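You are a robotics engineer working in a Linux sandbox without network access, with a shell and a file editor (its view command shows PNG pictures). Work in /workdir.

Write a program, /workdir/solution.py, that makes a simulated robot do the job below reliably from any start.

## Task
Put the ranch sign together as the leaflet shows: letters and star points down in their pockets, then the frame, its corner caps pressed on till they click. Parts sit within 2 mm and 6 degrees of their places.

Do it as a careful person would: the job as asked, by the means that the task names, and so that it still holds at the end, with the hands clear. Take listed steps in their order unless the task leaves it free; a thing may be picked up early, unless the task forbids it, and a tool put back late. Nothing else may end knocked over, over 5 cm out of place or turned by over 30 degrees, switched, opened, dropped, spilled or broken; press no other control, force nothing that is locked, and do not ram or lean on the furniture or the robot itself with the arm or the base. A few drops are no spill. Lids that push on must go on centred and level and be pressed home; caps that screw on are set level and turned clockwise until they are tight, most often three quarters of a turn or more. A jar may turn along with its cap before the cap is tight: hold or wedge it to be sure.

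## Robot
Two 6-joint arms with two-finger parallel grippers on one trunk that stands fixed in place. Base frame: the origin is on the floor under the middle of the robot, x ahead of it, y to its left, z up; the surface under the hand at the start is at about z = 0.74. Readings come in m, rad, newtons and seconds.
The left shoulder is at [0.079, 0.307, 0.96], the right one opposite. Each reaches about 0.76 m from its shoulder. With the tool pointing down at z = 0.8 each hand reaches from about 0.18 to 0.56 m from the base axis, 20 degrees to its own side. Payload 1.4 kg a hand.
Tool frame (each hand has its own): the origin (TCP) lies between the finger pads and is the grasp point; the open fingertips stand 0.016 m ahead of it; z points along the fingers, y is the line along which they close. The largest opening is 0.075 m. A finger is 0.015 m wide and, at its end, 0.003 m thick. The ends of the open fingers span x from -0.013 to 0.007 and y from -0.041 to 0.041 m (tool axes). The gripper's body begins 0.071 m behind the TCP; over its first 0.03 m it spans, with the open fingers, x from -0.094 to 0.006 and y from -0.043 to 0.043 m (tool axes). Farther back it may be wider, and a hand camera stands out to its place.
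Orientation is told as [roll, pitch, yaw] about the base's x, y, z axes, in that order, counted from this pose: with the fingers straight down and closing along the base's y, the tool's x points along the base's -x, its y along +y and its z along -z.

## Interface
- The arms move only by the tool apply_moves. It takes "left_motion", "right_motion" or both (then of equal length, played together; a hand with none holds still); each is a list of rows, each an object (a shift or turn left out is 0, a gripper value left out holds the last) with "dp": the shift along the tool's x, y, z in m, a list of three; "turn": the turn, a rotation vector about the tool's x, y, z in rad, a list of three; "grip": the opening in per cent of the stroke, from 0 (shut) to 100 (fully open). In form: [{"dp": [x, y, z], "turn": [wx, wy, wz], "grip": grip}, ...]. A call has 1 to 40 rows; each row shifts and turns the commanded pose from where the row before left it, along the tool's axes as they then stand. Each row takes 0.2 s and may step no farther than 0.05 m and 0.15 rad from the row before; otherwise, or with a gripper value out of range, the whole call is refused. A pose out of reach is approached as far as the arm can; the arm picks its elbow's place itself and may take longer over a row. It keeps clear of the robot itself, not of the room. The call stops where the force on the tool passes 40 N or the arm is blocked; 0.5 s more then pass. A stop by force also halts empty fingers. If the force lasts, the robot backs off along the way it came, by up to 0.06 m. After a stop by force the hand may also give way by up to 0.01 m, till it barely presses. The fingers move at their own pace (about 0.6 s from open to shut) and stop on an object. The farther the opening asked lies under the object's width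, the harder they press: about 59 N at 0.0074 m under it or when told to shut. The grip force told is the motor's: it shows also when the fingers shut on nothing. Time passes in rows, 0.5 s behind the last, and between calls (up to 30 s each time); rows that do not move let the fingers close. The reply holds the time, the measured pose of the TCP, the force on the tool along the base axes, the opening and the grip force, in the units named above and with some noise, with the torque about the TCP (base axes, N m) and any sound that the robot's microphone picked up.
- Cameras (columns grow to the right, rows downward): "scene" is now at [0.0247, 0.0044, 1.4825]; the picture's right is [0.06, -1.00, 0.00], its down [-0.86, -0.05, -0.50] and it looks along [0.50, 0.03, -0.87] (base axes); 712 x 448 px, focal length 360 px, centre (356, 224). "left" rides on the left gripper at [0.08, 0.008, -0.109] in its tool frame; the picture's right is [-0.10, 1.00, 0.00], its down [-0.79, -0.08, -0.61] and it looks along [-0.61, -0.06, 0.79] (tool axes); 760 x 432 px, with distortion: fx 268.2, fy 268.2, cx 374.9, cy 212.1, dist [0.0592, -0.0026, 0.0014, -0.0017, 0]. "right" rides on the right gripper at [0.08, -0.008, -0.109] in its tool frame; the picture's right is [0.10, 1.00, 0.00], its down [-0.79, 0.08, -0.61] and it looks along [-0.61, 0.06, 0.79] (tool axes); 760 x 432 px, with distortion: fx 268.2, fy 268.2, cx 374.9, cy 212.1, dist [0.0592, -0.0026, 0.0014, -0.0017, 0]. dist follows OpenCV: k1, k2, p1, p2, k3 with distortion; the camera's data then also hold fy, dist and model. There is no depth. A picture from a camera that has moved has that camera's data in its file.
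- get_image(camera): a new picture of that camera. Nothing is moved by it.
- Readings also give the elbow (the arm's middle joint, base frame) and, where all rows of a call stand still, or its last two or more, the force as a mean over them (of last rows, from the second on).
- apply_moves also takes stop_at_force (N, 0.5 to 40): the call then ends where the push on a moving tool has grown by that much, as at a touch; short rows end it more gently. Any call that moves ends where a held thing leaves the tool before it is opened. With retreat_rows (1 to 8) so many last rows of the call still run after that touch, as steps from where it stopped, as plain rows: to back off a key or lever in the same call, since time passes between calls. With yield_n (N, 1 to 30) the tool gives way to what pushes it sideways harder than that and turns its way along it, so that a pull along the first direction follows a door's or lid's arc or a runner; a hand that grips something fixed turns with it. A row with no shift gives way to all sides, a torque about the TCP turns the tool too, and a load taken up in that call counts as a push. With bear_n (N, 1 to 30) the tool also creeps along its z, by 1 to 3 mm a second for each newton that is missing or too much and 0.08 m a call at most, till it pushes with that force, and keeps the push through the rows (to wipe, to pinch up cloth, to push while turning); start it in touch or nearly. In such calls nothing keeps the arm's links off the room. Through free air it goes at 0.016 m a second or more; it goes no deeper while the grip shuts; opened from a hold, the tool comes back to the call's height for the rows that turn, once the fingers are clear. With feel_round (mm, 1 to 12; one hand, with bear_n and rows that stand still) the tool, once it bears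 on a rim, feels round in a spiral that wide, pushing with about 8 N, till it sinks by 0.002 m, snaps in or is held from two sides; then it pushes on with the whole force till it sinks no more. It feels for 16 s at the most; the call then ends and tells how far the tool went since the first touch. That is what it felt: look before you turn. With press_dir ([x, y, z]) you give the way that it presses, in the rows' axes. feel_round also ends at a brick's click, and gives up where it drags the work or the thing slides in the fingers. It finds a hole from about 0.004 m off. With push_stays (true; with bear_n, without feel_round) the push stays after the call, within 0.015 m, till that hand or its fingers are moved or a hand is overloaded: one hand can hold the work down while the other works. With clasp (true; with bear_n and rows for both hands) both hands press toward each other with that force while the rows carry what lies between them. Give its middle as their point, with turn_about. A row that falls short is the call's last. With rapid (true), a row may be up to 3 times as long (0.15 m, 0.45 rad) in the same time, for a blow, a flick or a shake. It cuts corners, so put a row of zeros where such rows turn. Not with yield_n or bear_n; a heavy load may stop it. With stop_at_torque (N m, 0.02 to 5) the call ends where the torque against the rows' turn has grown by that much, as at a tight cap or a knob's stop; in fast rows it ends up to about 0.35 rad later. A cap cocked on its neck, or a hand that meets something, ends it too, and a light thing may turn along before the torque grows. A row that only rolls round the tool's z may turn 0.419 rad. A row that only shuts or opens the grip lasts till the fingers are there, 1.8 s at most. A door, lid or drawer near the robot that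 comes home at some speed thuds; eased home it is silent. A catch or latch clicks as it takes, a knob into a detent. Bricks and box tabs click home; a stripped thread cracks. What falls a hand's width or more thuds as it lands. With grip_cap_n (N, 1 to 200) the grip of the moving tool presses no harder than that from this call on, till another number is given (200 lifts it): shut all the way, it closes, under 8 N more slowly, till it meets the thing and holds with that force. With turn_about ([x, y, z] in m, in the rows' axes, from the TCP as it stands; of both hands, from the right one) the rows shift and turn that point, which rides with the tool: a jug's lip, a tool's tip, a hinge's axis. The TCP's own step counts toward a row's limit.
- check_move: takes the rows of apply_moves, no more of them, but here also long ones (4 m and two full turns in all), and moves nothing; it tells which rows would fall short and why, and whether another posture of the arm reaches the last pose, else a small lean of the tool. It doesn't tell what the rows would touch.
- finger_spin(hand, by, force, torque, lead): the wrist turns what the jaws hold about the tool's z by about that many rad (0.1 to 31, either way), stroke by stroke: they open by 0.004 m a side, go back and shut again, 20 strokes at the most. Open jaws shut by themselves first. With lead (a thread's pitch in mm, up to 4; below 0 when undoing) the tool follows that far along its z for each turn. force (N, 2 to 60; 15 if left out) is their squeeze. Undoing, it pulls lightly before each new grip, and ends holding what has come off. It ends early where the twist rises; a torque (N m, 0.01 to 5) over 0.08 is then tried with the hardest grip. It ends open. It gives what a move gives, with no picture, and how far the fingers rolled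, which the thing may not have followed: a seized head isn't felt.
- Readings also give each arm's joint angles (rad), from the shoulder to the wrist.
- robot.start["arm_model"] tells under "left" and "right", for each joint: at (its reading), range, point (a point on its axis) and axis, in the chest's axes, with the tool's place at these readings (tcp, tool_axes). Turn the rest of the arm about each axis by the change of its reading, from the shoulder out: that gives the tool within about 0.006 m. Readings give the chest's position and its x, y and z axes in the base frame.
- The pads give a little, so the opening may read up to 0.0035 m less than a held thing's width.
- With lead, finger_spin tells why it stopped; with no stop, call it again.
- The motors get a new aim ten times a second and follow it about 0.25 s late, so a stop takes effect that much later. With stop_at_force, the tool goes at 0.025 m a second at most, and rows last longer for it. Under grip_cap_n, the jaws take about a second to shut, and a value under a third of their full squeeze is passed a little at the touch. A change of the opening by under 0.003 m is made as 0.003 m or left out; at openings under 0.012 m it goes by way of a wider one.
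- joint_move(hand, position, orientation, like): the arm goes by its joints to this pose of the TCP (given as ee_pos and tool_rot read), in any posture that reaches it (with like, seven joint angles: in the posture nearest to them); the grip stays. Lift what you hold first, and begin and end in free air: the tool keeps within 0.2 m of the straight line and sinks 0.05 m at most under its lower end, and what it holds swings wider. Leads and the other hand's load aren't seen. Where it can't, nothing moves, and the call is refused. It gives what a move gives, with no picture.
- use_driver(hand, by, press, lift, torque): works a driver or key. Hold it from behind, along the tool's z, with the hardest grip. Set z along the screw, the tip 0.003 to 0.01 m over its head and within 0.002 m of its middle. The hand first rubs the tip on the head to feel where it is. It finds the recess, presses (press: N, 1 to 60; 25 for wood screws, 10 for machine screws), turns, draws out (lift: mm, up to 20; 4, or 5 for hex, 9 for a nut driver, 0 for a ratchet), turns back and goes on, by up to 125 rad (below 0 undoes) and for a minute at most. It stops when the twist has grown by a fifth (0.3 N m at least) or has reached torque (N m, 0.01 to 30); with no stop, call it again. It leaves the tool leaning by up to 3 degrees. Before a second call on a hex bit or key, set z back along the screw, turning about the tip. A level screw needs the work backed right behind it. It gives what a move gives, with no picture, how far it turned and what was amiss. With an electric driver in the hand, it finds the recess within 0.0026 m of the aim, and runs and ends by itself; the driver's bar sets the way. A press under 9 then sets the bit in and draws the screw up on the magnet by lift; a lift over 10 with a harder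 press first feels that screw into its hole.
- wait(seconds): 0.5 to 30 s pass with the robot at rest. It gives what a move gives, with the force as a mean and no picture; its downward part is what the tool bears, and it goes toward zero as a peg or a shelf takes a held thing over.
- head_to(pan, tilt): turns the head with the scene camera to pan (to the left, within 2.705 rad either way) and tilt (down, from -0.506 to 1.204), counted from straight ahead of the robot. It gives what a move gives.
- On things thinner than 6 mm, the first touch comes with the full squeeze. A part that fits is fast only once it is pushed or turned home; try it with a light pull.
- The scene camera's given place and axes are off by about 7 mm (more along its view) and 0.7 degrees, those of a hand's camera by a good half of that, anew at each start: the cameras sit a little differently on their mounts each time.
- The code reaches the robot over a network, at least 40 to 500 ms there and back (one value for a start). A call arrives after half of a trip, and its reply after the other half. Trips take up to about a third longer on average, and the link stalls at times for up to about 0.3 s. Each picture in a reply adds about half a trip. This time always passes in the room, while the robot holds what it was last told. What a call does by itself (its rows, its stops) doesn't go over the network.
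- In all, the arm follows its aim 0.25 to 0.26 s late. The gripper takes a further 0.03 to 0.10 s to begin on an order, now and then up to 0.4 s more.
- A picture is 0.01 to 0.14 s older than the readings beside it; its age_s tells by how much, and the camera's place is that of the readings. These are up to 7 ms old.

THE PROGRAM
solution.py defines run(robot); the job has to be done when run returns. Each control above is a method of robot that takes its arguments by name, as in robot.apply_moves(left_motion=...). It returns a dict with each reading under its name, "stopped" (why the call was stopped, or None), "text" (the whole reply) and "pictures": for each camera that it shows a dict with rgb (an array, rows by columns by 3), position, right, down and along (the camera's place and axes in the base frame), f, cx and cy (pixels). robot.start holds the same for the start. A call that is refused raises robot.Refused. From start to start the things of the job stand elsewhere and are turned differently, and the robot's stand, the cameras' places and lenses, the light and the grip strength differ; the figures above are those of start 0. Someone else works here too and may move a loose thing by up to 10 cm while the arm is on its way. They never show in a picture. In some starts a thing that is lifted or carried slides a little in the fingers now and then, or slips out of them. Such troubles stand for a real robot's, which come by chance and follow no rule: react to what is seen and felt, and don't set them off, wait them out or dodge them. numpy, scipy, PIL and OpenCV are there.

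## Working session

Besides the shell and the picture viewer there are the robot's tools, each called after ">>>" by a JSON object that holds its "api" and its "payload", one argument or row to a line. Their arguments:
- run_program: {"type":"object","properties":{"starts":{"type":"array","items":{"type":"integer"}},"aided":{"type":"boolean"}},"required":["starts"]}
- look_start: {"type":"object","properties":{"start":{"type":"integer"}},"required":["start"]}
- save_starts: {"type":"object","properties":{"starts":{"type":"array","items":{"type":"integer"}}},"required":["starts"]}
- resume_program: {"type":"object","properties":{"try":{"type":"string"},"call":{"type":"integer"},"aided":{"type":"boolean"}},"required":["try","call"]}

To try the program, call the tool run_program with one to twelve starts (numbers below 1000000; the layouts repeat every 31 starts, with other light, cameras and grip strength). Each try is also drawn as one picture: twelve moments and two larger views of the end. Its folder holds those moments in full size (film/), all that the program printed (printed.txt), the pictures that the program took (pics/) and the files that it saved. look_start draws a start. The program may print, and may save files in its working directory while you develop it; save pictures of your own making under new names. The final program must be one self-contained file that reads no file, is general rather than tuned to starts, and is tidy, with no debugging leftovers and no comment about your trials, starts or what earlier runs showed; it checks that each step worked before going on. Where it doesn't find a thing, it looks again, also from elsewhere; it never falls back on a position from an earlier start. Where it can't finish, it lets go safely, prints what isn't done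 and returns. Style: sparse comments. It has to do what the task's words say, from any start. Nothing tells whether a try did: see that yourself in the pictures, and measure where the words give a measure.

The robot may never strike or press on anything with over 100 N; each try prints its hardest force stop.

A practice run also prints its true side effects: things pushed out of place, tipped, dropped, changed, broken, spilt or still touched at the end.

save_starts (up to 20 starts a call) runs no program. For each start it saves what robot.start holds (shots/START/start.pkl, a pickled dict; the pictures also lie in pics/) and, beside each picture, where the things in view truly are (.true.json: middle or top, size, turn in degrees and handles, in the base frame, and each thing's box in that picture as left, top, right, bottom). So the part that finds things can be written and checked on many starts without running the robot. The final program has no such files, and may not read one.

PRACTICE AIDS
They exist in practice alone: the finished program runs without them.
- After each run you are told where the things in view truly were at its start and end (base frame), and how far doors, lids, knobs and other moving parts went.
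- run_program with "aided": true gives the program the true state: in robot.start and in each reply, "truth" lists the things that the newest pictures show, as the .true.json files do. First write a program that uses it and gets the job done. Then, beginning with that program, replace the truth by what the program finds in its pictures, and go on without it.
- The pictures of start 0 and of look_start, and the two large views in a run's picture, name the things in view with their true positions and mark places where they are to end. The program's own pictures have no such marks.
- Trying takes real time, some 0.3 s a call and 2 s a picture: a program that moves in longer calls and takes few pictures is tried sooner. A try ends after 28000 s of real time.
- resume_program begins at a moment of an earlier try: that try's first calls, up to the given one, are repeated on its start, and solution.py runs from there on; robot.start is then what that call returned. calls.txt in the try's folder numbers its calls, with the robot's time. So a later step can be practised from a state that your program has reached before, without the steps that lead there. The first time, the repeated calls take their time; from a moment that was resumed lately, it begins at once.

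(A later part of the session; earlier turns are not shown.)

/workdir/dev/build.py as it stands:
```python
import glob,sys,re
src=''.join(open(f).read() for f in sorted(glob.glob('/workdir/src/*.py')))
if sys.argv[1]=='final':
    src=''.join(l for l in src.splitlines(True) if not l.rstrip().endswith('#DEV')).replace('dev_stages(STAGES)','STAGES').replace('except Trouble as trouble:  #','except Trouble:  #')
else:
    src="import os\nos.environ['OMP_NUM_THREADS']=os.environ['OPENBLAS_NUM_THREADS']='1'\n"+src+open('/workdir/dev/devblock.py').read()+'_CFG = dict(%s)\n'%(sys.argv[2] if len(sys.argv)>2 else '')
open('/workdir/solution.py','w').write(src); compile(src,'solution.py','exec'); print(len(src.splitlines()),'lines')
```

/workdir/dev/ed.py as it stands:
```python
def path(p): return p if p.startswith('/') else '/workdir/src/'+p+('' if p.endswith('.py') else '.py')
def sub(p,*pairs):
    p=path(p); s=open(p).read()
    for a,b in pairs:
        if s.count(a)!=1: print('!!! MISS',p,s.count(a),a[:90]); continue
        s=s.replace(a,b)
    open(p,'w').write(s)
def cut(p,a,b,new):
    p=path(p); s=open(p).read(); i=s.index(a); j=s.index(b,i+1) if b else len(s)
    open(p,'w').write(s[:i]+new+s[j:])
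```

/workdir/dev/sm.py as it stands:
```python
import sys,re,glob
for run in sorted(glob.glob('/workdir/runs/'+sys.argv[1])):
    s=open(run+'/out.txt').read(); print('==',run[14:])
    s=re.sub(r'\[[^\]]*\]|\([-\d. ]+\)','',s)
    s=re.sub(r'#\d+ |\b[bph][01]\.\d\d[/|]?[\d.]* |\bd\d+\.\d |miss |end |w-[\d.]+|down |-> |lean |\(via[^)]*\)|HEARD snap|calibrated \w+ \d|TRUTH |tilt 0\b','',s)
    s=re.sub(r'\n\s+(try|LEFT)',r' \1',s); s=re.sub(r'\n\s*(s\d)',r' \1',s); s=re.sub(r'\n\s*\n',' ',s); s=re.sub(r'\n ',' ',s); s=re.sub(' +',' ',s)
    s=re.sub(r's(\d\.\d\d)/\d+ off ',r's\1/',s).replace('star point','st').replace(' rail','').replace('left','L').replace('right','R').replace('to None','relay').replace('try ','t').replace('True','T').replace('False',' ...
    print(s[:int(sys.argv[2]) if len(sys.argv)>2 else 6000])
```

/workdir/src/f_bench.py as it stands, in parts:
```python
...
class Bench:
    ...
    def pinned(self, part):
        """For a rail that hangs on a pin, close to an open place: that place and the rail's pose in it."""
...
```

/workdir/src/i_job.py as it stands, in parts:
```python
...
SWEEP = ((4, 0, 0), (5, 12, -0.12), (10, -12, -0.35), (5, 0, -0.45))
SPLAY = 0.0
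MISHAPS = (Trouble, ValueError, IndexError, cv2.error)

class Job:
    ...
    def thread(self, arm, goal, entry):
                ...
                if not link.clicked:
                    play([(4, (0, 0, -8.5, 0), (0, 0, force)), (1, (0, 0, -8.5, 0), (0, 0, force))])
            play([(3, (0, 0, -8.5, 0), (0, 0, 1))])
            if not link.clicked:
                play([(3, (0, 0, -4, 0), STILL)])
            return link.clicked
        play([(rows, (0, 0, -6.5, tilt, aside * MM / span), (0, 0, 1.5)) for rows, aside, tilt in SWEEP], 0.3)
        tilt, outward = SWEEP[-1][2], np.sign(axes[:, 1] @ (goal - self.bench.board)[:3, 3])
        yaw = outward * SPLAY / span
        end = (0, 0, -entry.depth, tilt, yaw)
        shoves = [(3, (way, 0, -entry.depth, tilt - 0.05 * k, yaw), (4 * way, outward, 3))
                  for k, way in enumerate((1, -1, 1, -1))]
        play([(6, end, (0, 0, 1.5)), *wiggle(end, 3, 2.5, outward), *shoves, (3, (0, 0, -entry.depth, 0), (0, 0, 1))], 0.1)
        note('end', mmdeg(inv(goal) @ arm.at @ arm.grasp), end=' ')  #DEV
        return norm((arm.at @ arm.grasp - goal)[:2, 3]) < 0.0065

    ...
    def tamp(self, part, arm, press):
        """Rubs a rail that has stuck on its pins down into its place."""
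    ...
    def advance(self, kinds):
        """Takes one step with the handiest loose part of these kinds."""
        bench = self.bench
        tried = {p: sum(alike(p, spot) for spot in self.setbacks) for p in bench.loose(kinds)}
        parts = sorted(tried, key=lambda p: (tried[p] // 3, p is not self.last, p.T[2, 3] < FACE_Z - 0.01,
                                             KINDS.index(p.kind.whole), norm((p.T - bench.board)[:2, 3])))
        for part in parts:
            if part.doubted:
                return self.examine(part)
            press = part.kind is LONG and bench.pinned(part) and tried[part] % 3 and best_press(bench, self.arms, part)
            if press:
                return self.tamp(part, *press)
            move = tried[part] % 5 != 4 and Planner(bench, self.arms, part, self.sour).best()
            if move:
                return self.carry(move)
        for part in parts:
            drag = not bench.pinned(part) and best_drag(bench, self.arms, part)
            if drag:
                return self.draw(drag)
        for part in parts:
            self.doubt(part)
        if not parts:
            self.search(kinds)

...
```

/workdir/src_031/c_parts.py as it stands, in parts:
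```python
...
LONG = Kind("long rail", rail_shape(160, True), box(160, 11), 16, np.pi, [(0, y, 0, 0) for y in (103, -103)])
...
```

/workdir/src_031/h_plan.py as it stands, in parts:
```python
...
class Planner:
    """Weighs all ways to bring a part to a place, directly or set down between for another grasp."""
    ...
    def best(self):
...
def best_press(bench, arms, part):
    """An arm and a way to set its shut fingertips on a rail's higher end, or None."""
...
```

```bash
cd /workdir/dev; cat > e1.py <<'EOF'
from ed import *
sub('i_job',("        yaw = outward * SPLAY / span\n","        yaw = outward * 0.012 * (arm.held.kind is LONG)\n"),("SPLAY = 0.0\n",""),
("""            press = part.kind is LONG and bench.pinned(part) and tried[part] % 3 and best_press(bench, self.arms, part)
            if press:
                return self.tamp(part, *press)
            move = tried[part] % 5 != 4 and Planner(bench, self.arms, part, self.sour).best()
            if move:
""","""            move = tried[part] % 5 != 4 and Planner(bench, self.arms, part, self.sour).best()
            stuck = part.kind is LONG and bench.pinned(part) and (tried[part] % 3 == 2 or not move)
            press = stuck and best_press(bench, self.arms, part)
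            if press:
                return self.tamp(part, *press)
            if move:
"""))
EOF
PYTHONPATH=. python e1.py; python build.py dev "stages=[0,1],drop=[('R','place',0.05),('C','place',0.03),('N',60,0.05),('sta',60,0.03),('sta','place',0.05),('sta',100,0.04)]"
```

```text
2299 lines
```

>>> {"api": "run_program", "payload": {
  "starts": [133,134,138,139],
  "aided": true
}}

```text
start 133: the program ran to its end; ended at 729 s after 346 calls; force stops 0; side effects: none; picture: runs/033_start133/film.png
truly, at the start (base frame, m): wooden r letter middle [0.477, -0.28, 0.749], turned 31.0 degrees; wooden a letter middle [0.416, -0.452, 0.749], turned 27.0 degrees; wooden n letter middle [0.246, -0.128, 0.749], turned -171.0 degrees; wooden c letter middle [0.527, -0.142, 0.749], turned 40.0 degrees; wooden h letter middle [0.345, -0.221, 0.749], turned 66.0 degrees; star point middle [0.365, -0.149, 0.751], turned -156.0 degrees; star point middle [0.573, -0.216, 0.751], turned 54.0 degrees; star point middle [0.444, -0.139, 0.751], turned 111.0 degrees; star point middle [0.379, -0.345, 0.751], turned 109.0 degrees; star point middle [0.704, -0.334, 0.751], turned -63.0 degrees; short frame rail middle [0.42, 0.31, 0.748], turned -2.0 degrees; long frame rail middle [0.465, 0.484, 0.748], turned -10.0 degrees; short frame rail middle [0.482, 0.617, 0.748], turned 12.0 degrees; long frame rail middle [0.493, 0.385, 0.748], turned -10.0 degrees; corner cap middle [0.49, -0.394, 0.748], turned -6.0 degrees; corner cap middle [0.439, -0.377, 0.748], turned -143.0 degrees
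truly, at the end (base frame, m): wooden r letter middle [0.38, 0.203, 0.762], turned -90.0 degrees; wooden a letter middle [0.38, 0.152, 0.762], turned -90.0 degrees; wooden n letter middle [0.38, 0.101, 0.762], turned -90.0 degrees; wooden c letter middle [0.38, 0.05, 0.762], turned -89.0 degrees; wooden h letter middle [0.38, -0.001, 0.762], turned 90.0 degrees; star point middle [0.473, 0.074, 0.764], turned -161.0 degrees; star point middle [0.493, 0.101, 0.764], turned -90.0 degrees; star point middle [0.441, 0.083, 0.764], turned 125.0 degrees; star point middle [0.473, 0.128, 0.764], turned -19.0 degrees; star point middle [0.441, 0.118, 0.764], turned 54.0 degrees; short frame rail middle [0.42, 0.31, 0.748], turned -2.0 degrees; long frame rail middle [0.465, 0.484, 0.748], turned -10.0 degrees; short frame rail middle [0.482, 0.617, 0.748], turned 12.0 degrees; long frame rail middle [0.493, 0.385, 0.748], turned -10.0 degrees; corner cap middle [0.49, -0.394, 0.748], turned -6.0 degrees; corner cap middle [0.439, -0.377, 0.748], turned -143.0 degrees

start 134: the program ran to its end; ended at 738 s after 388 calls; force stops 0; side effects: none; picture: runs/033_start134/film.png
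truly, at the start (base frame, m): wooden r letter middle [0.274, -0.115, 0.749], turned -7.0 degrees; wooden a letter middle [0.661, -0.189, 0.749], turned 94.0 degrees; wooden n letter middle [0.506, -0.258, 0.749], turned 66.0 degrees; wooden c letter middle [0.277, -0.217, 0.749], turned -28.0 degrees; wooden h letter middle [0.381, -0.184, 0.749], turned 154.0 degrees; star point middle [0.422, -0.347, 0.751], turned -2.0 degrees; star point middle [0.358, -0.281, 0.751], turned 29.0 degrees; star point middle [0.507, -0.323, 0.751], turned 104.0 degrees; star point middle [0.593, -0.122, 0.751], turned 142.0 degrees; star point middle [0.477, -0.125, 0.751], turned -142.0 degrees; short frame rail middle [0.419, 0.345, 0.748], turned 3.0 degrees; long frame rail middle [0.473, 0.442, 0.748], turned 0.0 degrees; short frame rail middle [0.465, 0.404, 0.748], turned -1.0 degrees; long frame rail middle [0.413, 0.51, 0.748], turned 176.0 degrees; corner cap middle [0.308, -0.286, 0.748], turned 71.0 degrees; corner cap middle [0.447, -0.249, 0.748], turned 79.0 degrees
truly, at the end (base frame, m): wooden r letter middle [0.381, 0.202, 0.762], turned -90.0 degrees; wooden a letter middle [0.381, 0.151, 0.762], turned -90.0 degrees; wooden n letter middle [0.381, 0.1, 0.762], turned 90.0 degrees; wooden c letter middle [0.381, 0.049, 0.762], turned -90.0 degrees; wooden h letter middle [0.382, -0.002, 0.762], turned 90.0 degrees; star point middle [0.442, 0.117, 0.764], turned 54.0 degrees; star point middle [0.494, 0.1, 0.764], turned -89.0 degrees; star point middle [0.474, 0.128, 0.764], turned -17.0 degrees; star point middle [0.442, 0.083, 0.764], turned 126.0 degrees; star point middle [0.474, 0.073, 0.764], turned -161.0 degrees; short frame rail middle [0.419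, 0.345, 0.748], turned 3.0 degrees; long frame rail middle [0.473, 0.442, 0.748], turned 0.0 degrees; short frame rail middle [0.465, 0.404, 0.748], turned -1.0 degrees; long frame rail middle [0.413, 0.51, 0.748], turned 176.0 degrees; corner cap middle [0.308, -0.286, 0.748], turned 71.0 degrees; corner cap middle [0.447, -0.249, 0.748], turned 79.0 degrees

start 138: the program ran to its end; ended at 653 s after 333 calls; force stops 0; side effects: none; picture: runs/033_start138/film.png
truly, at the start (base frame, m): wooden r letter middle [0.352, -0.394, 0.749], turned 78.0 degrees; wooden a letter middle [0.473, -0.35, 0.749], turned 127.0 degrees; wooden n letter middle [0.525, -0.46, 0.749], turned -158.0 degrees; wooden c letter middle [0.308, -0.194, 0.749], turned -146.0 degrees; wooden h letter middle [0.259, -0.365, 0.749], turned 50.0 degrees; star point middle [0.619, -0.381, 0.751], turned 128.0 degrees; star point middle [0.652, -0.265, 0.751], turned 5.0 degrees; star point middle [0.498, -0.272, 0.751], turned -24.0 degrees; star point middle [0.249, -0.073, 0.751], turned 162.0 degrees; star point middle [0.356, -0.297, 0.751], turned -57.0 degrees; short frame rail middle [0.425, 0.274, 0.748], turned -8.0 degrees; long frame rail middle [0.439, 0.391, 0.748], turned 0.0 degrees; short frame rail middle [0.44, 0.338, 0.748], turned -4.0 degrees; long frame rail middle [0.436, 0.542, 0.748], turned -4.0 degrees; corner cap middle [0.438, -0.219, 0.748], turned -18.0 degrees; corner cap middle [0.564, -0.208, 0.748], turned 106.0 degrees
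truly, at the end (base frame, m): wooden r letter middle [0.38, 0.152, 0.762], turned -90.0 degrees; wooden a letter middle [0.38, 0.101, 0.762], turned -90.0 degrees; wooden n letter middle [0.381, 0.05, 0.762], turned -90.0 degrees; wooden c letter middle [0.381, -0.001, 0.762], turned -89.0 degrees; wooden h letter middle [0.38, -0.053, 0.762], turned 90.0 degrees; star point middle [0.473, 0.023, 0.764], turned -161.0 degrees; star point middle [0.493, 0.05, 0.764], turned -89.0 degrees; star point middle [0.441, 0.067, 0.764], turned 54.0 degrees; star point middle [0.441, 0.032, 0.764], turned 126.0 degrees; star point middle [0.473, 0.078, 0.764], turned -18.0 degrees; short frame rail middle [0.425, 0.274, 0.748], turned -8.0 degrees; long frame rail middle [0.439, 0.391, 0.748], turned 0.0 degrees; short frame rail middle [0.44, 0.338, 0.748], turned -4.0 degrees; long frame rail middle [0.436, 0.542, 0.748], turned -4.0 degrees; corner cap middle [0.438, -0.219, 0.748], turned -18.0 degrees; corner cap middle [0.564, -0.208, 0.748], turned 106.0 degrees

start 139: the program ran to its end; ended at 1093 s after 443 calls; force stops 0; side effects: none; picture: runs/033_start139/film.png
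truly, at the start (base frame, m): wooden r letter middle [0.29, -0.252, 0.749], turned 82.0 degrees; wooden a letter middle [0.454, -0.345, 0.749], turned 54.0 degrees; wooden n letter middle [0.355, -0.414, 0.749], turned 47.0 degrees; wooden c letter middle [0.359, -0.535, 0.749], turned -172.0 degrees; wooden h letter middle [0.66, -0.381, 0.749], turned 18.0 degrees; star point middle [0.317, -0.329, 0.751], turned 144.0 degrees; star point middle [0.262, -0.174, 0.751], turned -135.0 degrees; star point middle [0.526, -0.415, 0.751], turned -133.0 degrees; star point middle [0.573, -0.3, 0.751], turned -156.0 degrees; star point middle [0.534, -0.537, 0.751], turned 18.0 degrees; short frame rail middle [0.416, 0.237, 0.748], turned 5.0 degrees; long frame rail middle [0.545, 0.358, 0.748], turned 9.0 degrees; short frame rail middle [0.399, 0.293, 0.748], turned 2.0 degrees; long frame rail middle [0.419, 0.488, 0.748], turned 23.0 degrees; corner cap middle [0.594, -0.467, 0.748], turned -55.0 degrees; corner cap middle [0.602, -0.145, 0.748], turned 155.0 degrees
truly, at the end (base frame, m): wooden r letter middle [0.38, 0.103, 0.762], turned -89.0 degrees; wooden a letter middle [0.38, 0.051, 0.762], turned -90.0 degrees; wooden n letter middle [0.38, 0.001, 0.762], turned 90.0 degrees; wooden c letter middle [0.38, -0.051, 0.762], turned -90.0 degrees; wooden h letter middle [0.38, -0.101, 0.762], turned 90.0 degrees; star point middle [0.441, -0.016, 0.764], turned 126.0 degrees; star point middle [0.586, -0.101, 0.749], turned 30.0 degrees; star point middle [0.473, -0.027, 0.764], turned -162.0 degrees; star point middle [0.441, 0.018, 0.764], turned 54.0 degrees; star point middle [0.473, 0.028, 0.764], turned -18.0 degrees; short frame rail middle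 [0.416, 0.237, 0.748], turned 5.0 degrees; long frame rail middle [0.545, 0.358, 0.748], turned 9.0 degrees; short frame rail middle [0.399, 0.293, 0.748], turned 2.0 degrees; long frame rail middle [0.419, 0.488, 0.748], turned 23.0 degrees; corner cap middle [0.594, -0.467, 0.748], turned -55.0 degrees; corner cap middle [0.602, -0.145, 0.748], turned 155.0 degrees
Not done. Still to be placed: star point x1, short rail x2, long rail x2, cap x4
```

```bash
cd /workdir/dev; python sm.py '033_start139' 9000 | tail -42 | cut -c1-260
```

```text
look 18 2 T 
751 EXAMINE st r 0.57 2 is 6 z0.749 tilt 154
756 DRAG st L 66 
TROUBLE! the part isn't where it was
look 18 2 T 
782 EXAMINE st r 0.57 2 is 6 z0.749 tilt 154
787 DRAG st L 66 over on off 
look 18 2 T 
822 EXAMINE st r 0.53 2 is 6 z0.749 tilt 154
827 DRAG st L 66 
TROUBLE! the part isn't where it was
look 18 2 T 
853 EXAMINE st r 0.47 3 is 6 z0.749 tilt 154
858 DRAG st L 66 over on off 
look 18 2 T 
894 EXAMINE st r 0.49 2 is 6 z0.749 tilt 154
look 18 2 T 
909 EXAMINE st r 0.53 2 is 6 z0.749 tilt 154
look 18 2 T 
925 EXAMINE st r 0.53 3 is 6 z0.749 tilt 154
look 18 2 T 
940 EXAMINE st r 0.56 4 is 6 z0.749 tilt 154
look 18 2 T 
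954 EXAMINE st r 0.54 2 is 6 z0.749 tilt 154
look 18 2 T 
970 EXAMINE st r 0.54 2 is 6 z0.749 tilt 154
look 18 2 T 
985 EXAMINE st r 0.55 2 is 6 z0.749 tilt 154
look 18 2 T 
1001 EXAMINE st r 0.55 2 is 6 z0.749 tilt 154
look 18 2 T 
1017 EXAMINE st r 0.51 2 is 6 z0.749 tilt 154
look 18 2 T 
1032 EXAMINE st r 0.55 2 is 6 z0.749 tilt 154
look 18 2 T 
1047 EXAMINE st r 0.54 2 is 6 z0.749 tilt 154
look 18 2 T 
1061 EXAMINE st (resync )
r 0.57 2 is 6 z0.749 tilt 154
look 18 2 T 
1078 EXAMINE st r 0.57 2 is 6 z0.749 tilt 154 real 1362 cpu 166 clock 1093.2
```

```bash
cd /workdir/dev; grep -n "EXAMINE star\|DRAG star\|TROUBLE\|star point .* to " ../runs/033_start139/out.txt | cut -c1-210 | head -34; for r in 133 134 138; do echo $r $(grep -o "is [0-9] TRUTH z[0-9.]* tilt [0-9]*\|RULED OUT\|OTHER LIE\|TROUBLE.*" ../runs/033_start$r/out.txt | sed 's/TRUTH //; s/TROUBLE DROPPED ON PURPOSE/D/' | tr '\n' ';'); done
```

```text
5:TROUBLE DROPPED ON PURPOSE
17:TROUBLE DROPPED ON PURPOSE
25:TROUBLE DROPPED ON PURPOSE
38:334 star point right lean 0 to 2 #161 b0.71/713 d2.3 p0.75/163 [ 0.4 -2.2 0. ] #163 p0.72/195 [-0. 0.1 0.1] miss [0.1 2.2 1.6] miss [ 0.3 -0.1 -1.2] w-0.7 w-1.4 
40:TROUBLE DROPPED ON PURPOSE
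42:367 EXAMINE star point [ 0.431 -0.221] #177 b0.78/1099 d1.8 r [(0.62, 0), (0.61, 0), (0.54, 0), (0.29, 3)] lean 0.61 1 is 0 TRUTH z0.751 tilt 0
43:371 star point right lean 0 to 4 #179 b0.79/873 d1.5 p0.73/153 [ 0.6 -1.1 0.3] #181 p0.66/171 [0. 0. 0.] miss [0. 0.2 0.2] w-0.9 w-1.4 
45:TROUBLE DROPPED ON PURPOSE
47:403 EXAMINE star point [ 0.6 -0.044] #194 b0.70/539 d2.1 r [(0.33, 4), (0.32, 4), (0.3, 5), (0.29, 4)] lean 0.38 14 #196 b0.73/729 d1.9 r [(0.4, 3), (0.39, 3), (0.32, 4), (0.31, 6)] lean 0.52 11 is 3 TRUTH z
48:417 star point right lean 0 to 2 #198 b0.86/372 d3.7 p0.62/135 [ 1.4 -2.7 0.5] #200 p0.47/132 [-0.3 -0.8 0.3] miss [ 0.2 -1.3 -1.8] w-0.9 w-1.4 
52:455 star point right lean 20 to 3 #212 b0.87/417 d1.1 p0.74/175 [ 1.4 -1.3 0.9] #214 p0.38/107 [0. 0. 0.] miss [-1. 1. 0.2] w-1.1 w-1.4 
55:490 star point right lean 10 to 4 #226 b0.00/0 p0.72/156 [ 2.2 -1.7 1.9] #228 p0.52/140 [-0.1 -0.2 -0. ] miss [-0. -0.9 -0.9] w-0.9 w-1.4 
58:520 star point right lean 20 to None #240 b0.00/0 p0.74/170 [-3.1 1.1 -5.4] #242 p0.62/170 [ 1.3 0.4 -0.1] miss [-2.5 0. -1.3] miss [-1.8 0.3 -3.2] miss [-1.1 0.1 -0.9] w-1.1 w-1.4 
60:551 star point right lean 20 to 1 #255 b0.72/946 d1.1 p0.70/159 [-0.3 2.6 0.3] #257 p0.38/100 [0. 0. 0.] miss [ 0.5 1.1 -0.1] w-1.1 w-1.4 
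64:589 EXAMINE star point [ 0.6 -0.044] #272 b0.70/740 d1.5 r [(0.33, 5), (0.33, 4), (0.32, 4), (0.29, 4)] lean 0.39 12 #274 b0.69/769 d1.9 r [(0.39, 3), (0.37, 3), (0.32, 5), (0.3, 4)] lean 0.58 19 is 5 TRUTH 
65:604 DRAG star point right 63 [ 0.595 -0.038] [-11.4 -22.483 14.849] (resync [ 1. -8.4 2.4 0.3 0.1 0.7] )
68:632 EXAMINE star point [ 0.604 -0.05 ] #289 b0.68/689 d1.8 r [(0.8, 3), (0.8, 3), (0.58, 5), (0.58, 5)] is 3 TRUTH z0.748 tilt 90
69:638 star point left lean 35 to None #292 b0.66/247 d1.4 r [(0.77, 5), (0.76, 5), (0.53, 3), (0.44, 3)] OTHER LIE
70:652 star point left lean 35 to None #294 b0.64/253 d0.2 r [(0.71, 5), (0.64, 5), (0.58, 5), (0.49, 3)] #296 b0.65/254 d2.4 p0.68/100 [-1.6 -3.2 1.5] #298 p0.46/72 [ 0.1 -0.3 -0.7] miss [ 0. -0.4 0.9] w-3.9 S
72:TROUBLE stopped in row 1 (left hand): the held thing left the tool; the commanded pose is now the measured one
74:679 EXAMINE star point [ 0.623 -0.076] #306 b0.64/498 d1.6 r [(0.56, 6), (0.56, 6), (0.55, 6), (0.5, 6)] lean 0.55 1 is 6 TRUTH z0.749 tilt 154
75:684 DRAG star point right 30 [ 0.622 -0.076] [-13.205 -11.229 15.591] #308 b0.87/218 d2.3 p0.87/154 [6.5 0.9 2.8] #310 p0.70/133 [-0.3 0.1 -0.1] over [ 5.702 0.081 12.503] on [ 4.463 -3.143 -5.305] #312 off 
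77:711 EXAMINE star point [ 0.604 -0.098] #320 b0.63/547 d1.3 r [(0.54, 6), (0.53, 6), (0.53, 6), (0.53, 6)] lean 0.55 2 is 6 TRUTH z0.749 tilt 154
78:716 DRAG star point left 66 [ 0.605 -0.097] [ 5.26 -4.804 25.008] #323 b0.82/266 d2.6 p0.53/121 [ 8. -0.5 3.3] #325 p0.58/112 [-0.2 0.2 -0. ] over [-3.19 3.53 6.592] on [-0.225 1.251 -3.633] #327 off [ -1.94
80:751 EXAMINE star point [ 0.604 -0.1 ] #335 b0.62/544 d0.8 r [(0.57, 6), (0.55, 6), (0.54, 6), (0.35, 4)] lean 0.57 2 is 6 TRUTH z0.749 tilt 154
81:756 DRAG star point left 66 [ 0.606 -0.097] [ 5.26 -4.804 25.008] #338 b0.80/250 d2.9 p0.21/49 [0. 0. 0.] p0.22/52 [0. 0. 0.] 
82:TROUBLE! the part isn't where it was
84:782 EXAMINE star point [ 0.604 -0.1 ] #343 b0.62/546 d0.8 r [(0.54, 6), (0.54, 6), (0.54, 6), (0.53, 6)] lean 0.57 2 is 6 TRUTH z0.749 tilt 154
85:787 DRAG star point left 66 [ 0.605 -0.097] [ 5.26 -4.804 25.008] #346 b0.82/264 d2.4 p0.64/150 [7.3 2.2 2.4] #348 p0.68/162 [ 0.3 -0.5 0.1] over [-1.51 0.097 9.73 ] on [-0.625 -0.418 -4.21 ] #350 off [-1.73
87:822 EXAMINE star point [ 0.604 -0.1 ] #358 b0.64/557 d0.9 r [(0.51, 6), (0.51, 6), (0.51, 6), (0.5, 6)] lean 0.53 2 is 6 TRUTH z0.749 tilt 154
88:827 DRAG star point left 66 [ 0.606 -0.098] [ 5.26 -4.804 25.008] #361 b0.81/256 d1.9 p0.23/54 [0. 0. 0.] p0.24/56 [0. 0. 0.] 
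89:TROUBLE! the part isn't where it was
91:853 EXAMINE star point [ 0.604 -0.1 ] #366 b0.62/536 d0.9 r [(0.5, 6), (0.49, 6), (0.48, 6), (0.48, 6)] lean 0.47 3 is 6 TRUTH z0.749 tilt 154
92:858 DRAG star point left 66 [ 0.606 -0.098] [ 5.26 -4.804 25.008] #369 b0.83/270 d2.0 p0.63/149 [7.7 1.4 2.9] #371 p0.57/138 [ 0.2 -0.5 -0. ] over [-0.444 -0.409 13.193] on [-1.081 2.413 -6.831] #373 off [-1
133 D;is 0 z0.767 tilt 0;D;is 0 z0.767 tilt 0;is 0 z0.749 tilt 0;D;is 0 z0.767 tilt 0;D;is 0 z0.769 tilt 0;TROUBLE it found no way there; nothing moved;is 0 z0.769 tilt 0;
134 D;is 0 z0.767 tilt 0;D;is 0 z0.767 tilt 0;D;is 0 z0.767 tilt 0;D;is 0 z0.769 tilt 0;D;is 5 z0.766 tilt 90;OTHER LIE;is 3 z0.748 tilt 90;is 0 z0.751 tilt 0;
138 D;is 0 z0.767 tilt 0;D;is 0 z0.767 tilt 0;D;is 0 z0.767 tilt 0;D;is 0 z0.769 tilt 0;TROUBLE it found no way there; nothing moved;is 0 z0.769 tilt 0;is 0 z0.751 tilt 0;
```

View /workdir/runs/033_start139/film/11_1093s.png

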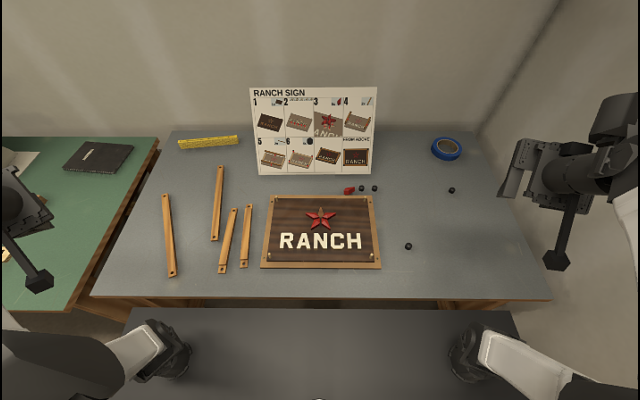

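```bash
cd /workdir; ls; wc -l src/*.py; cat dev/build.py
```

```text
dev
pics
runs
shots
solution.py
src
src_015
src_016
src_017
src_021
src_026
src_027
src_031
start0
view
    98 src/a_geom.py
    72 src/b_mesh.py
   142 src/c_parts.py
   226 src/d_view.py
   325 src/e_arm.py
   271 src/f_bench.py
   225 src/g_survey.py
   387 src/h_plan.py
   457 src/i_job.py
  2203 total
import glob,sys,re
src=''.join(open(f).read() for f in sorted(glob.glob('/workdir/src/*.py')))
if sys.argv[1]=='final':
    src=''.join(l for l in src.splitlines(True) if not l.rstrip().endswith('#DEV')).replace('dev_stages(STAGES)','STAGES').replace('except Trouble as trouble:  #','except Trouble:  #')
else:
    src="import os\nos.environ['OMP_NUM_THREADS']=os.environ['OPENBLAS_NUM_THREADS']='1'\n"+src+open('/workdir/dev/devblock.py').read()+'_CFG = dict(%s)\n'%(sys.argv[2] if len(sys.argv)>2 else '')
open('/workdir/solution.py','w').write(src); compile(src,'solution.py','exec'); print(len(src.splitlines()),'lines')
```

```bash
cd /workdir; cat src/i_job.py | sed -n 1,420p
```

```text
# ---------------------------------------------------------------- the job

STAGES = (LETTER_KINDS, [STAR], [SHORT], [LONG], [CAP])
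PARKS = {"left": tool((0.28, 0.49, 1.08), 0.72, 0.7), "right": tool((0.33, -0.39, 1.08), -0.32, 0.7)}
HEAD_TURNS = ((0.0, 0.95), (0.25, 1.0), (-0.25, 0.9))
STILL = (0, 0, 0)
RUBS = ((0, 0), (4, 0), (-4, 0), (0, 0), (0, 4), (0, -4), (0, 0), (4, 0), (-4, 0), (0, 0))
SWEEP = ((4, 0, 0), (5, 12, -0.12), (10, -12, -0.35), (5, 0, -0.45))
MISHAPS = (Trouble, ValueError, IndexError, cv2.error)


class Job:
    def __init__(self, robot):
        self.link = Link(robot)
        self.arms = [Arm(self.link, side) for side in PARKS]
        self.bench, self.busy, self.last, self.stale = None, None, None, True
        self.ready, self.sour, self.setbacks, self.lost = set(), Counter(), [], []

    def move_to(self, arm, T, opening=None):
        arm.travel(T, self.bench.blocks(arm.held), opening)

    def park(self):
        if self.busy:
            self.move_to(self.busy, PARKS[self.busy.side])
        self.busy = None

    def look(self):
        """Finds the loose parts anew with the head's camera. Those that have moved are doubted."""
        self.park()
        hands = [apply(arm.at, HAND_POINTS + HAND_OPENS * arm.width) for arm in self.arms]
        first, before = self.bench is None, []
        if not first:
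            before = self.bench.loose()
            self.bench.parts = [p for p in self.bench.parts if p.place is not None or p.sure]
        for pan, tilt in HEAD_TURNS:
            self.link.call("head_to", pan=pan, tilt=tilt)
            survey = Survey(self.link.picture("scene"), self.bench, hands)
            if survey.camera is not None:
                break
        else:
            raise Trouble("the board isn't in sight")
        bench, found = survey.bench, survey.loose_parts()
        for part in found:
            part.doubted = not first and not any(alike(part, p) for p in before if not p.doubted)
        bench.parts += found
        self.lost += [p for p in before if not any(alike(p, other) for other in bench.parts)]
        bench.others = survey.obstacles(bench.parts)
        self.bench, self.stale = bench, False
        note('look', bench.board[:2, 3], len(bench.parts), len(bench.others), bool(bench.leaflet), [(p.kind.name, round(float(p.score), 2), p.doubted) for p in found if p.score < 0.7 or p.doubted])  #DEV

    def search(self, kinds):
        """Looks with the hands' cameras for parts that the head's doesn't show: where they were, then all over."""
        for part in self.lost[::-1]:
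            if part.kind.whole in self.bench.lacking(kinds):
                self.lost.remove(part)
                self.bench.parts.append(part)
                return self.examine(part)
        for arm in sorted(self.arms, key=lambda arm: arm is not self.busy):
            self.use(arm)
            for far, heading, lean in ((0.34, -0.5, 0), (0.38, 0.15, 0), (0.5, -0.2, 0.4)):
                spot = arm.body.shoulder + rz(heading * arm.sign) @ (far, 0, -0.03)
                self.move_to(arm, tool(spot, heading * arm.sign, lean), 0)
                sight = Sight(self.bench, arm)
                sight.board(1)
                hand = apply(arm.at, np.vstack([shape.V for shape in sight.hand]))
                found = Survey(sight.view, self.bench, [hand], arm.body.camera(), kinds).loose_parts()
                note('search', [(p.kind.name, round(float(p.score), 2), p.T[:2, 3]) for p in found])  #DEV
                for part in found:
                    part.doubted = True
                self.bench.parts += found
                if found:
                    return
        self.bench.ruled_out, self.stale = [], True

    def examine(self, part):
        """Sees from close by how a doubted part lies, or rules it out."""
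        used, guess = [], Part(part.kind, part.T)
        note('%.0f' % self.link.now['clock'], 'EXAMINE', part.kind.name, part.T[:2, 3], end=' ')  #DEV
        self.setbacks.append(guess)
        for _ in range(2):
            arm, T = viewpoint(self.bench, self.arms, self.busy, part.T[:3, 3], used)
            self.use(arm)
            self.move_to(arm, T, STROKE)
            sight = Sight(self.bench, arm)
            sight.board(1)
            if sight.recognise(part):
                note('is', ([part.kind.whole] + TUMBLED).index(part.kind), truth_of(part, part.T))  #DEV
                part.sure, part.doubted = True, False
                return
            part.kind, part.T, used = guess.kind, guess.T, [T]
        note('RULED OUT', truth_of(part, part.T))  #DEV
        self.bench.parts.remove(part)
        self.bench.ruled_out.append(guess)
        self.stale = True

    def use(self, arm):
        """Lets this arm work; the first time, it looks at the board from several sides to learn where it is."""
        if self.busy is not arm:
            self.park()
        self.busy = arm
        if arm in self.ready:
            return
        way = (self.bench.board[:3, 3] - arm.body.shoulder)[:2]
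        far, heading, seen = norm(way), np.arctan2(way[1], way[0]), 0
        for k, (short, most, z, turn, lean) in enumerate(((0.12, 0.42, 0.89, 0, 0), (0.05, 0.47, 0.84, 0.7, 0),
                                                          (0.05, 0.47, 0.84, -0.7, 0), (0, 0.58, 0.83, 0, 0.55))):
            spot = arm.body.shoulder[:2] + way / far * np.clip(far - short, 0.27, most)
            poses = np.array([tool((*spot, z), heading + turn * arm.sign, lean + more) for more in (0, 0.15, 0.3, 0.45)])
            self.move_to(arm, poses[np.argmin(strain(arm, poses, 0.012) + np.arange(4))])
            sight = Sight(self.bench, arm)
            if k == 0:
                sight.own_hand()
            seen += sight.board(8)
        note('calibrated', arm.side, seen)  #DEV
        if seen < 3:
            raise Trouble("the hand's camera doesn't find the board")
        self.ready.add(arm)

    def find(self, arm, part, T, opening):
        """Goes to the tool pose T and finds the part from there."""
        self.move_to(arm, T, opening)
        sight = Sight(self.bench, arm)
        sight.board(1)
        start = part.T
        for loose in (5, 12):
            turn = bool(part.kind.period) * loose * 0.025 / max(part.kind.radius, 0.025) + 0.01
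            arm.body.mark(start, spread(loose, loose, 0, 0, 0, turn))
            if sight.lying(part):
                return
        raise Trouble("the part isn't where it was")

    def lies_as_thought(self, move):
        """Looks at a tumbled part from where it is to be taken, which tells its sides apart best."""
        arm, part, lie = move.arm, move.part, move.part.kind
        self.move_to(arm, shift(z=RISE) @ move.start @ move.grasp.T, STROKE)
        sight = Sight(self.bench, arm)
        sight.board(1)
        if not sight.recognise(part):
            part.kind = lie
        return part.kind is lie

    def take(self, move):
        arm, part, grasp, hold = move.arm, move.part, move.grasp, move.skew @ move.grasp.T
        part.T = move.start
        gap = room(self.bench.blocks(part), np.array([part.T @ hold]), grasp.width + 0.008)[0]
        spare = np.clip(0.006 + 2 * gap, 0.005, 0.014) + 0.012 * tilt_of(move.skew)
        self.find(arm, part, shift(z=RISE) @ part.T @ hold, grasp.width + spare)
        arm.go(part.T @ hold)
        Sight(self.bench, arm).lying(part)
        if arm.land(part.T @ hold, apply(inv(grasp.T), grasp.pinch)) > 0.005:
            raise Trouble("the fingers don't get down round the part")
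        for force in (12, 200):
            arm.grip(0, force)
            note('w%.1f' % ((arm.width - grasp.width) * 1e3), end=' ')  #DEV
            if not -0.004 - 0.003 * (part.kind in TUMBLED) < arm.width - grasp.width < (0.002 if force > 12 else 0.005):
                arm.grip(grasp.width + 0.01)
                raise Trouble("the fingers didn't close on the part")
        note()  #DEV
        arm.held, arm.grasp = part, grasp.squeezed(inv(arm.at) @ part.T)
        arm.taken, self.link.clicked = arm.grasp, False

    def hover(self, arm, T):
        """Brings the held part to T and measures it and the board from there."""
        T = T @ inv(arm.grasp)
        if norm((arm.at - T)[:2, 3]) < 0.02:
            arm.go(shift(z=T[2, 3] - arm.at[2, 3]) @ arm.at, 0.01)
            arm.go(T)
        else:
            self.move_to(arm, T)
        if arm.width < 0.009:
            raise Trouble("the part has left the fingers")
        sight = Sight(self.bench, arm)
        sight.board()
        if arm.held.kind not in TUMBLED:
            sight.in_hand()

    def let_go(self, arm, T, spare):
        part, arm.held = arm.held, None
        part.T, part.sure = T, True
        arm.grip(arm.width + spare)
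        if tilt_of(T) > 0.1:
            self.doubt(part)
            arm.go(shift(*WITHDRAWAL * T[:2, 2]) @ arm.body.hand(arm.goal), 0.004)
        arm.go(shift(z=RISE) @ arm.at, 0.012)

    def set_down(self, arm, T):
        self.hover(arm, shift(z=0.012) @ T)
        down, middle = shift(z=-0.001) @ T @ inv(arm.grasp), arm.grasp[:3, 3]
        arm.work([(4, down, STILL, middle), (3, down, (0, 0, -2.5), middle)])
        note('down', mmdeg(inv(T) @ arm.at @ arm.grasp))  #DEV
        self.let_go(arm, level(arm.at @ arm.grasp, T[2, 3]) if tilt_of(T) < 0.1 else T, 0.009)

    def doubt(self, part):
        part.sure, part.doubted, self.stale = False, True, True

    def seat(self, arm, goal, entry):
        """Dips one corner into the pocket, slides it home, lays the part level and wiggles it down."""
        back, corner, middle = inv(arm.grasp), apply(arm.grasp, entry.point), arm.grasp[:3, 3]
        axes = goal[:3, :3] @ np.array([-entry.across, -entry.along, (0, 0, -1), np.cross(entry.across, (0, 0, 1))]).T
        home = (0, 0, -POCKET, 0)
        steps = [(5, (1, 1, -1, 1), (0, 0, 0, 0), corner), (2, (1, 1, -1.2, 1), (0, 0, 2.5, 0), corner),
                 (4, (0, 1, -2.5, 1), (3, 0.5, 2.5, 0), corner), (4, (0, 0, -4, 1), (1.5, 3.5, 3, 0), corner),
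                 (5, (0, 0, -POCKET, 0.4), (2, 2, 4, 0), corner), (3, home, (0, 0, 5, 0), middle)]
        steps += [(2, (*home, yaw), (a, 0, 6, b), middle)
                  for yaw, a, b in ((2, -2.5, 0), (-2, 0, 2.5), (-2, 2.5, 0), (2, 0, -2.5))]
        steps += [(3, home, (0, 0, 1, 0), middle)]
        arm.work([(rows, goal @ entry.pose(*state) @ back, axes @ force, point) for rows, state, force, point in steps])
        note('end', mmdeg(inv(goal) @ arm.at @ arm.grasp), end=' ')  #DEV
        return (arm.at @ arm.grasp - goal)[2, 3] < (0.002 if arm.held.kind is STAR else 0.0032)

    def thread(self, arm, goal, entry):
        """Catches the pin with the part's near hole, then any other pin with its far hole, and sinks it."""
        back, mouth, span = inv(arm.grasp), apply(arm.grasp, entry.point), -2 * entry.point[0]
        axes, link, bias = goal[:3, :3] * (entry.way, 1, -1), self.link, np.zeros(3)

        def play(steps, share=0.0):
            """Tells where the hole's mouth has got to, counted from the pin's top as the entry counts."""
            point, aim = apply(arm.grasp, entry.point + (share * span, 0, 0)), shift(*axes @ bias * MM) @ goal
            arm.work([(rows, aim @ entry.pose(*state) @ back, axes @ force, point) for rows, state, force in steps])
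            at = (apply(inv(goal) @ arm.at, mouth) - (entry.point[0], 0, entry.top)) * (entry.way, 1, 1) / MM
            note('(%.1f %.1f %.1f)' % tuple(at), end=' ')  #DEV
            return at

        def wiggle(state, side, down, y=0.0):
            return [(1, state, (side * np.cos(a), side * np.sin(a) + y, down)) for a in np.arange(1, 9) * np.pi / 4]

        for y in (0, 2.2, -2.2):
            for again in range(3):
                *spot, touch = play([(3, (-3.5, y, 4, 1), STILL)] * bool(y or again) + [(5, (-3.5, y, -2.5, 1), STILL)])
                miss = np.subtract(spot, (-3.5, y))
                bias[:2] = np.clip(bias[:2] - 0.6 * miss, -7, 7)
                if -3 < miss[0] < 2.5 and abs(miss[1]) < 2:
                    break
            note('S', end='')  #DEV
            steps, beyond = [(1, (-3.5, y, touch, 1), (0, 0, 1.8))], (5, y, touch - 1.2, 1)
            for push in (1.5, 3.5, 5.5):
                if play(steps + [(6 if steps else 3, beyond, (push, 0, 1.8))])[0] > -1.5:
                    break
                steps = []
            level_off = (1.5, y, min(touch, 0) - 6, 0.4 * bool(span))
            steps = [(4, level_off, (1.5, 0, 2.5)), *wiggle(level_off, 1.5, 2.5), (1, level_off, (0, 0, 1.5))]
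            *spot, sunk = play(steps)
            caught = sunk < max(min(touch - 3.2, -3.5), -6)
            if caught or link.clicked:
                break
        if not link.clicked and (not caught or norm(spot) > 6.5):
            play([(3, (0, 0, 3, 0.5), STILL)])
            return link.clicked
        if not span:
            for force in (12, 20, 28):
                if not link.clicked:
                    play([(4, (0, 0, -8.5, 0), (0, 0, force)), (1, (0, 0, -8.5, 0), (0, 0, force))])
            play([(3, (0, 0, -8.5, 0), (0, 0, 1))])
            if not link.clicked:
                play([(3, (0, 0, -4, 0), STILL)])
            return link.clicked
        play([(rows, (0, 0, -6.5, tilt, aside * MM / span), (0, 0, 1.5)) for rows, aside, tilt in SWEEP], 0.3)
        tilt, outward = SWEEP[-1][2], np.sign(axes[:, 1] @ (goal - self.bench.board)[:3, 3])
        yaw = outward * 0.012 * (arm.held.kind is LONG)
        end = (0, 0, -entry.depth, tilt, yaw)
        shoves = [(3, (way, 0, -entry.depth, tilt - 0.05 * k, yaw), (4 * way, outward, 3))
                  for k, way in enumerate((1, -1, 1, -1))]
        play([(6, end, (0, 0, 1.5)), *wiggle(end, 3, 2.5, outward), *shoves, (3, (0, 0, -entry.depth, 0), (0, 0, 1))], 0.1)
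        note('end', mmdeg(inv(goal) @ arm.at @ arm.grasp), end=' ')  #DEV
        return norm((arm.at @ arm.grasp - goal)[:2, 3]) < 0.0065

    def fit_in(self, move):
        arm, part, goal = move.arm, move.part, move.end
        for k in range(3):
            entry = move.entries[k % len(move.entries)]
            note('  try', ENTRIES[part.kind].index(entry), end=' ')  #DEV
            self.hover(arm, goal @ entry.hover)
            clicked = part.kind is CAP and self.link.clicked
            if clicked or (self.seat if isinstance(entry, Entry) else self.thread)(arm, goal, entry):
                note('HOME')  #DEV
                part.place = move.place
                self.let_go(arm, goal, 0.005)
                if part.kind is not CAP and not self.shows_home(arm, [part]):
                    self.inspect([part])
                note('  LEFT', part.place is not None, truth_of(part, goal))  #DEV
                return
            note('FAIL')  #DEV
        raise Trouble("the part doesn't go in")

    def shows_home(self, arm, parts):
        """Those of these placed parts that the hand's camera shows flat down in their places."""
        sight = Sight(self.bench, arm)
        arm.body.P[21:27, 21:27] += np.diag(spread(1, 1, 1, 0.3, 0.3, 0.3) ** 2)
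        found, home = sight.board(), []
        for part in parts:
            rise, part.shown = sight.rise(part)
            if found and rise < (0.003 if part.kind in RAILS else 0.0023):
                home.append(part)
        return home

    def inspect(self, parts):
        """Looks at each end of these placed parts; what doesn't show home from two sides is loose again."""
        spots = [(p, apply(p.T, (x, 0, 0))) for p in parts
                 for x in ((-0.8 * p.kind.radius, 0.8 * p.kind.radius) if p.kind in RAILS else (0,))]
        doubted = []
        while spots:
            part, point = spots[0]
            arm, T = viewpoint(self.bench, self.arms, self.busy, point, [T for p, T in doubted if p is part])
            self.use(arm)
            self.move_to(arm, T, STROKE)
            near = [spot for spot in spots if norm(spot[1] - point) < 0.065]
            home = self.shows_home(arm, {p for p, _ in near})
            note('inspected', part.kind.name, len(home), len(near))  #DEV
            spots = [s for s in spots if not (s[0] in home and any(s is n for n in near))]
            if part not in home:
                doubted.append((part, T))
                if sum(p is part for p, _ in doubted) == 2:
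                    note('LOOSE', part.kind.name, truth_of(part, part.T))  #DEV
                    part.T, part.place, part.doubted = part.shown, None, True
                    spots = [s for s in spots if s[0] is not part]

    def put_down(self, move):
        """Gets rid of a part that is still in the hand."""
        arm, part = move.arm, move.part
        try:
            if part.kind is CAP and self.link.clicked:
                part.place = move.place
                self.let_go(arm, move.end, 0.005)
            elif arm.width > move.grasp.width - 0.007:
                planner = Planner(self.bench, self.arms, part, self.sour)
                way = planner.refuge(np.where([hold == (arm, move.grasp) for hold in planner.holds], 0, np.inf))
                self.set_down(arm, way[1] if way else move.start)
        except MISHAPS:
            arm.grip(move.grasp.width + 0.01)
        finally:
            arm.held = None

    def carry(self, move):
        arm, part = move.arm, move.part
        note('%.0f' % self.link.now['clock'], part.kind.name, arm.side, 'lean', round(move.grasp.lean / DEG), *['SKEW', round(tilt_of(move.skew) / DEG)] * bool(tilt_of(move.skew) > .01), 'to', move.place, end=' ')  #DEV
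        self.use(arm)
        try:
            if part.kind in TUMBLED and not self.lies_as_thought(move):
                note('OTHER LIE')  #DEV
                return
            self.take(move)
            if move.place is None:
                self.set_down(arm, move.end)
            else:
                self.fit_in(move)
            self.last = part
        except MISHAPS:
            note('\nTROUBLE', *mishap())  #DEV
            self.sour[arm, move.grasp] += 2
            if arm.held:
                self.put_down(move)
            if part.place is None:
                self.doubt(part)
            self.stale = True

    def draw(self, drag):
        arm, part, tip = drag.arm, drag.part, drag.point
        note('%.0f' % self.link.now['clock'], 'DRAG', part.kind.name, arm.side, round(tilt_of(drag.hand @ pose(DOWN)) / DEG), part.T[:2, 3], drag.touch * 1e3, end=' ')  #DEV
        self.use(arm)
        try:
            self.find(arm, part, shift(z=0.035) @ drag.start, 0)
            arm.go(shift(z=0.01) @ drag.start)
            Sight(self.bench, arm).lying(part)
            note('over', (apply(arm.at, tip) - apply(drag.start, tip)) * 1e3, end=' ')  #DEV
            down = np.array([0, 0, -2.0])
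            arm.work([(4, drag.start, STILL, tip), (2, drag.start, down, tip)])
            note('on', (apply(arm.at, tip) - apply(drag.start, tip)) * 1e3, end=' ')  #DEV
            Sight(self.bench, arm)  #DEV
            arm.work([(14, drag.stroke @ drag.start, down - drag.out, tip)])
            note('off', (apply(arm.at, tip) - apply(drag.start, tip)) * 1e3)  #DEV
            Sight(self.bench, arm)  #DEV
            arm.go(shift(*RISE * np.array([0, 0, 1]) + 0.004 * drag.out) @ arm.at, 0.012)
        finally:
            self.doubt(part)

    def tamp(self, part, arm, press):
        """Rubs a rail that has stuck on its pins down into its place."""
        place, goal = self.bench.pinned(part)
        note('%.0f' % self.link.now['clock'], 'TAMP', arm.side, round(press.lean / DEG), mmdeg(inv(goal) @ part.T), end=' ')  #DEV
        self.use(arm)
        self.move_to(arm, shift(z=0.02) @ part.T @ press.T, 0)
        Sight(self.bench, arm).board(1)
        start, tip, down = part.T @ press.T, apply(inv(press.T), press.pinch), np.array([0, 0, -3.0])
        steps = [(4, shift(z=0.004) @ start, STILL, tip), (3, start, down, tip)]
        for spot in RUBS:
            way = goal[:3, :2] @ spot
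            steps.append((4, shift(*way * MM) @ goal @ press.T, down + 0.5 * way, tip))
        arm.work(steps)
        note(truth_of(part, goal))  #DEV
        arm.go(shift(z=RISE) @ arm.at, 0.012)
        part.T, part.place = goal, place
        self.inspect([part])

    def advance(self, kinds):
        """Takes one step with the handiest loose part of these kinds."""
        bench = self.bench
        tried = {p: sum(alike(p, spot) for spot in self.setbacks) for p in bench.loose(kinds)}
        parts = sorted(tried, key=lambda p: (tried[p] // 3, p is not self.last, p.T[2, 3] < FACE_Z - 0.01,
                                             KINDS.index(p.kind.whole), norm((p.T - bench.board)[:2, 3])))
        for part in parts:
            if part.doubted:
                return self.examine(part)
            move = tried[part] % 5 != 4 and Planner(bench, self.arms, part, self.sour).best()
            stuck = part.kind is LONG and bench.pinned(part) and (tried[part] % 3 == 2 or not move)
            press = stuck and best_press(bench, self.arms, part)
            if press:
                return self.tamp(part, *press)
            if move:
                return self.carry(move)
        for part in parts:
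            drag = not bench.pinned(part) and best_drag(bench, self.arms, part)
            if drag:
                return self.draw(drag)
        for part in parts:
            self.doubt(part)
        if not parts:
            self.search(kinds)
```

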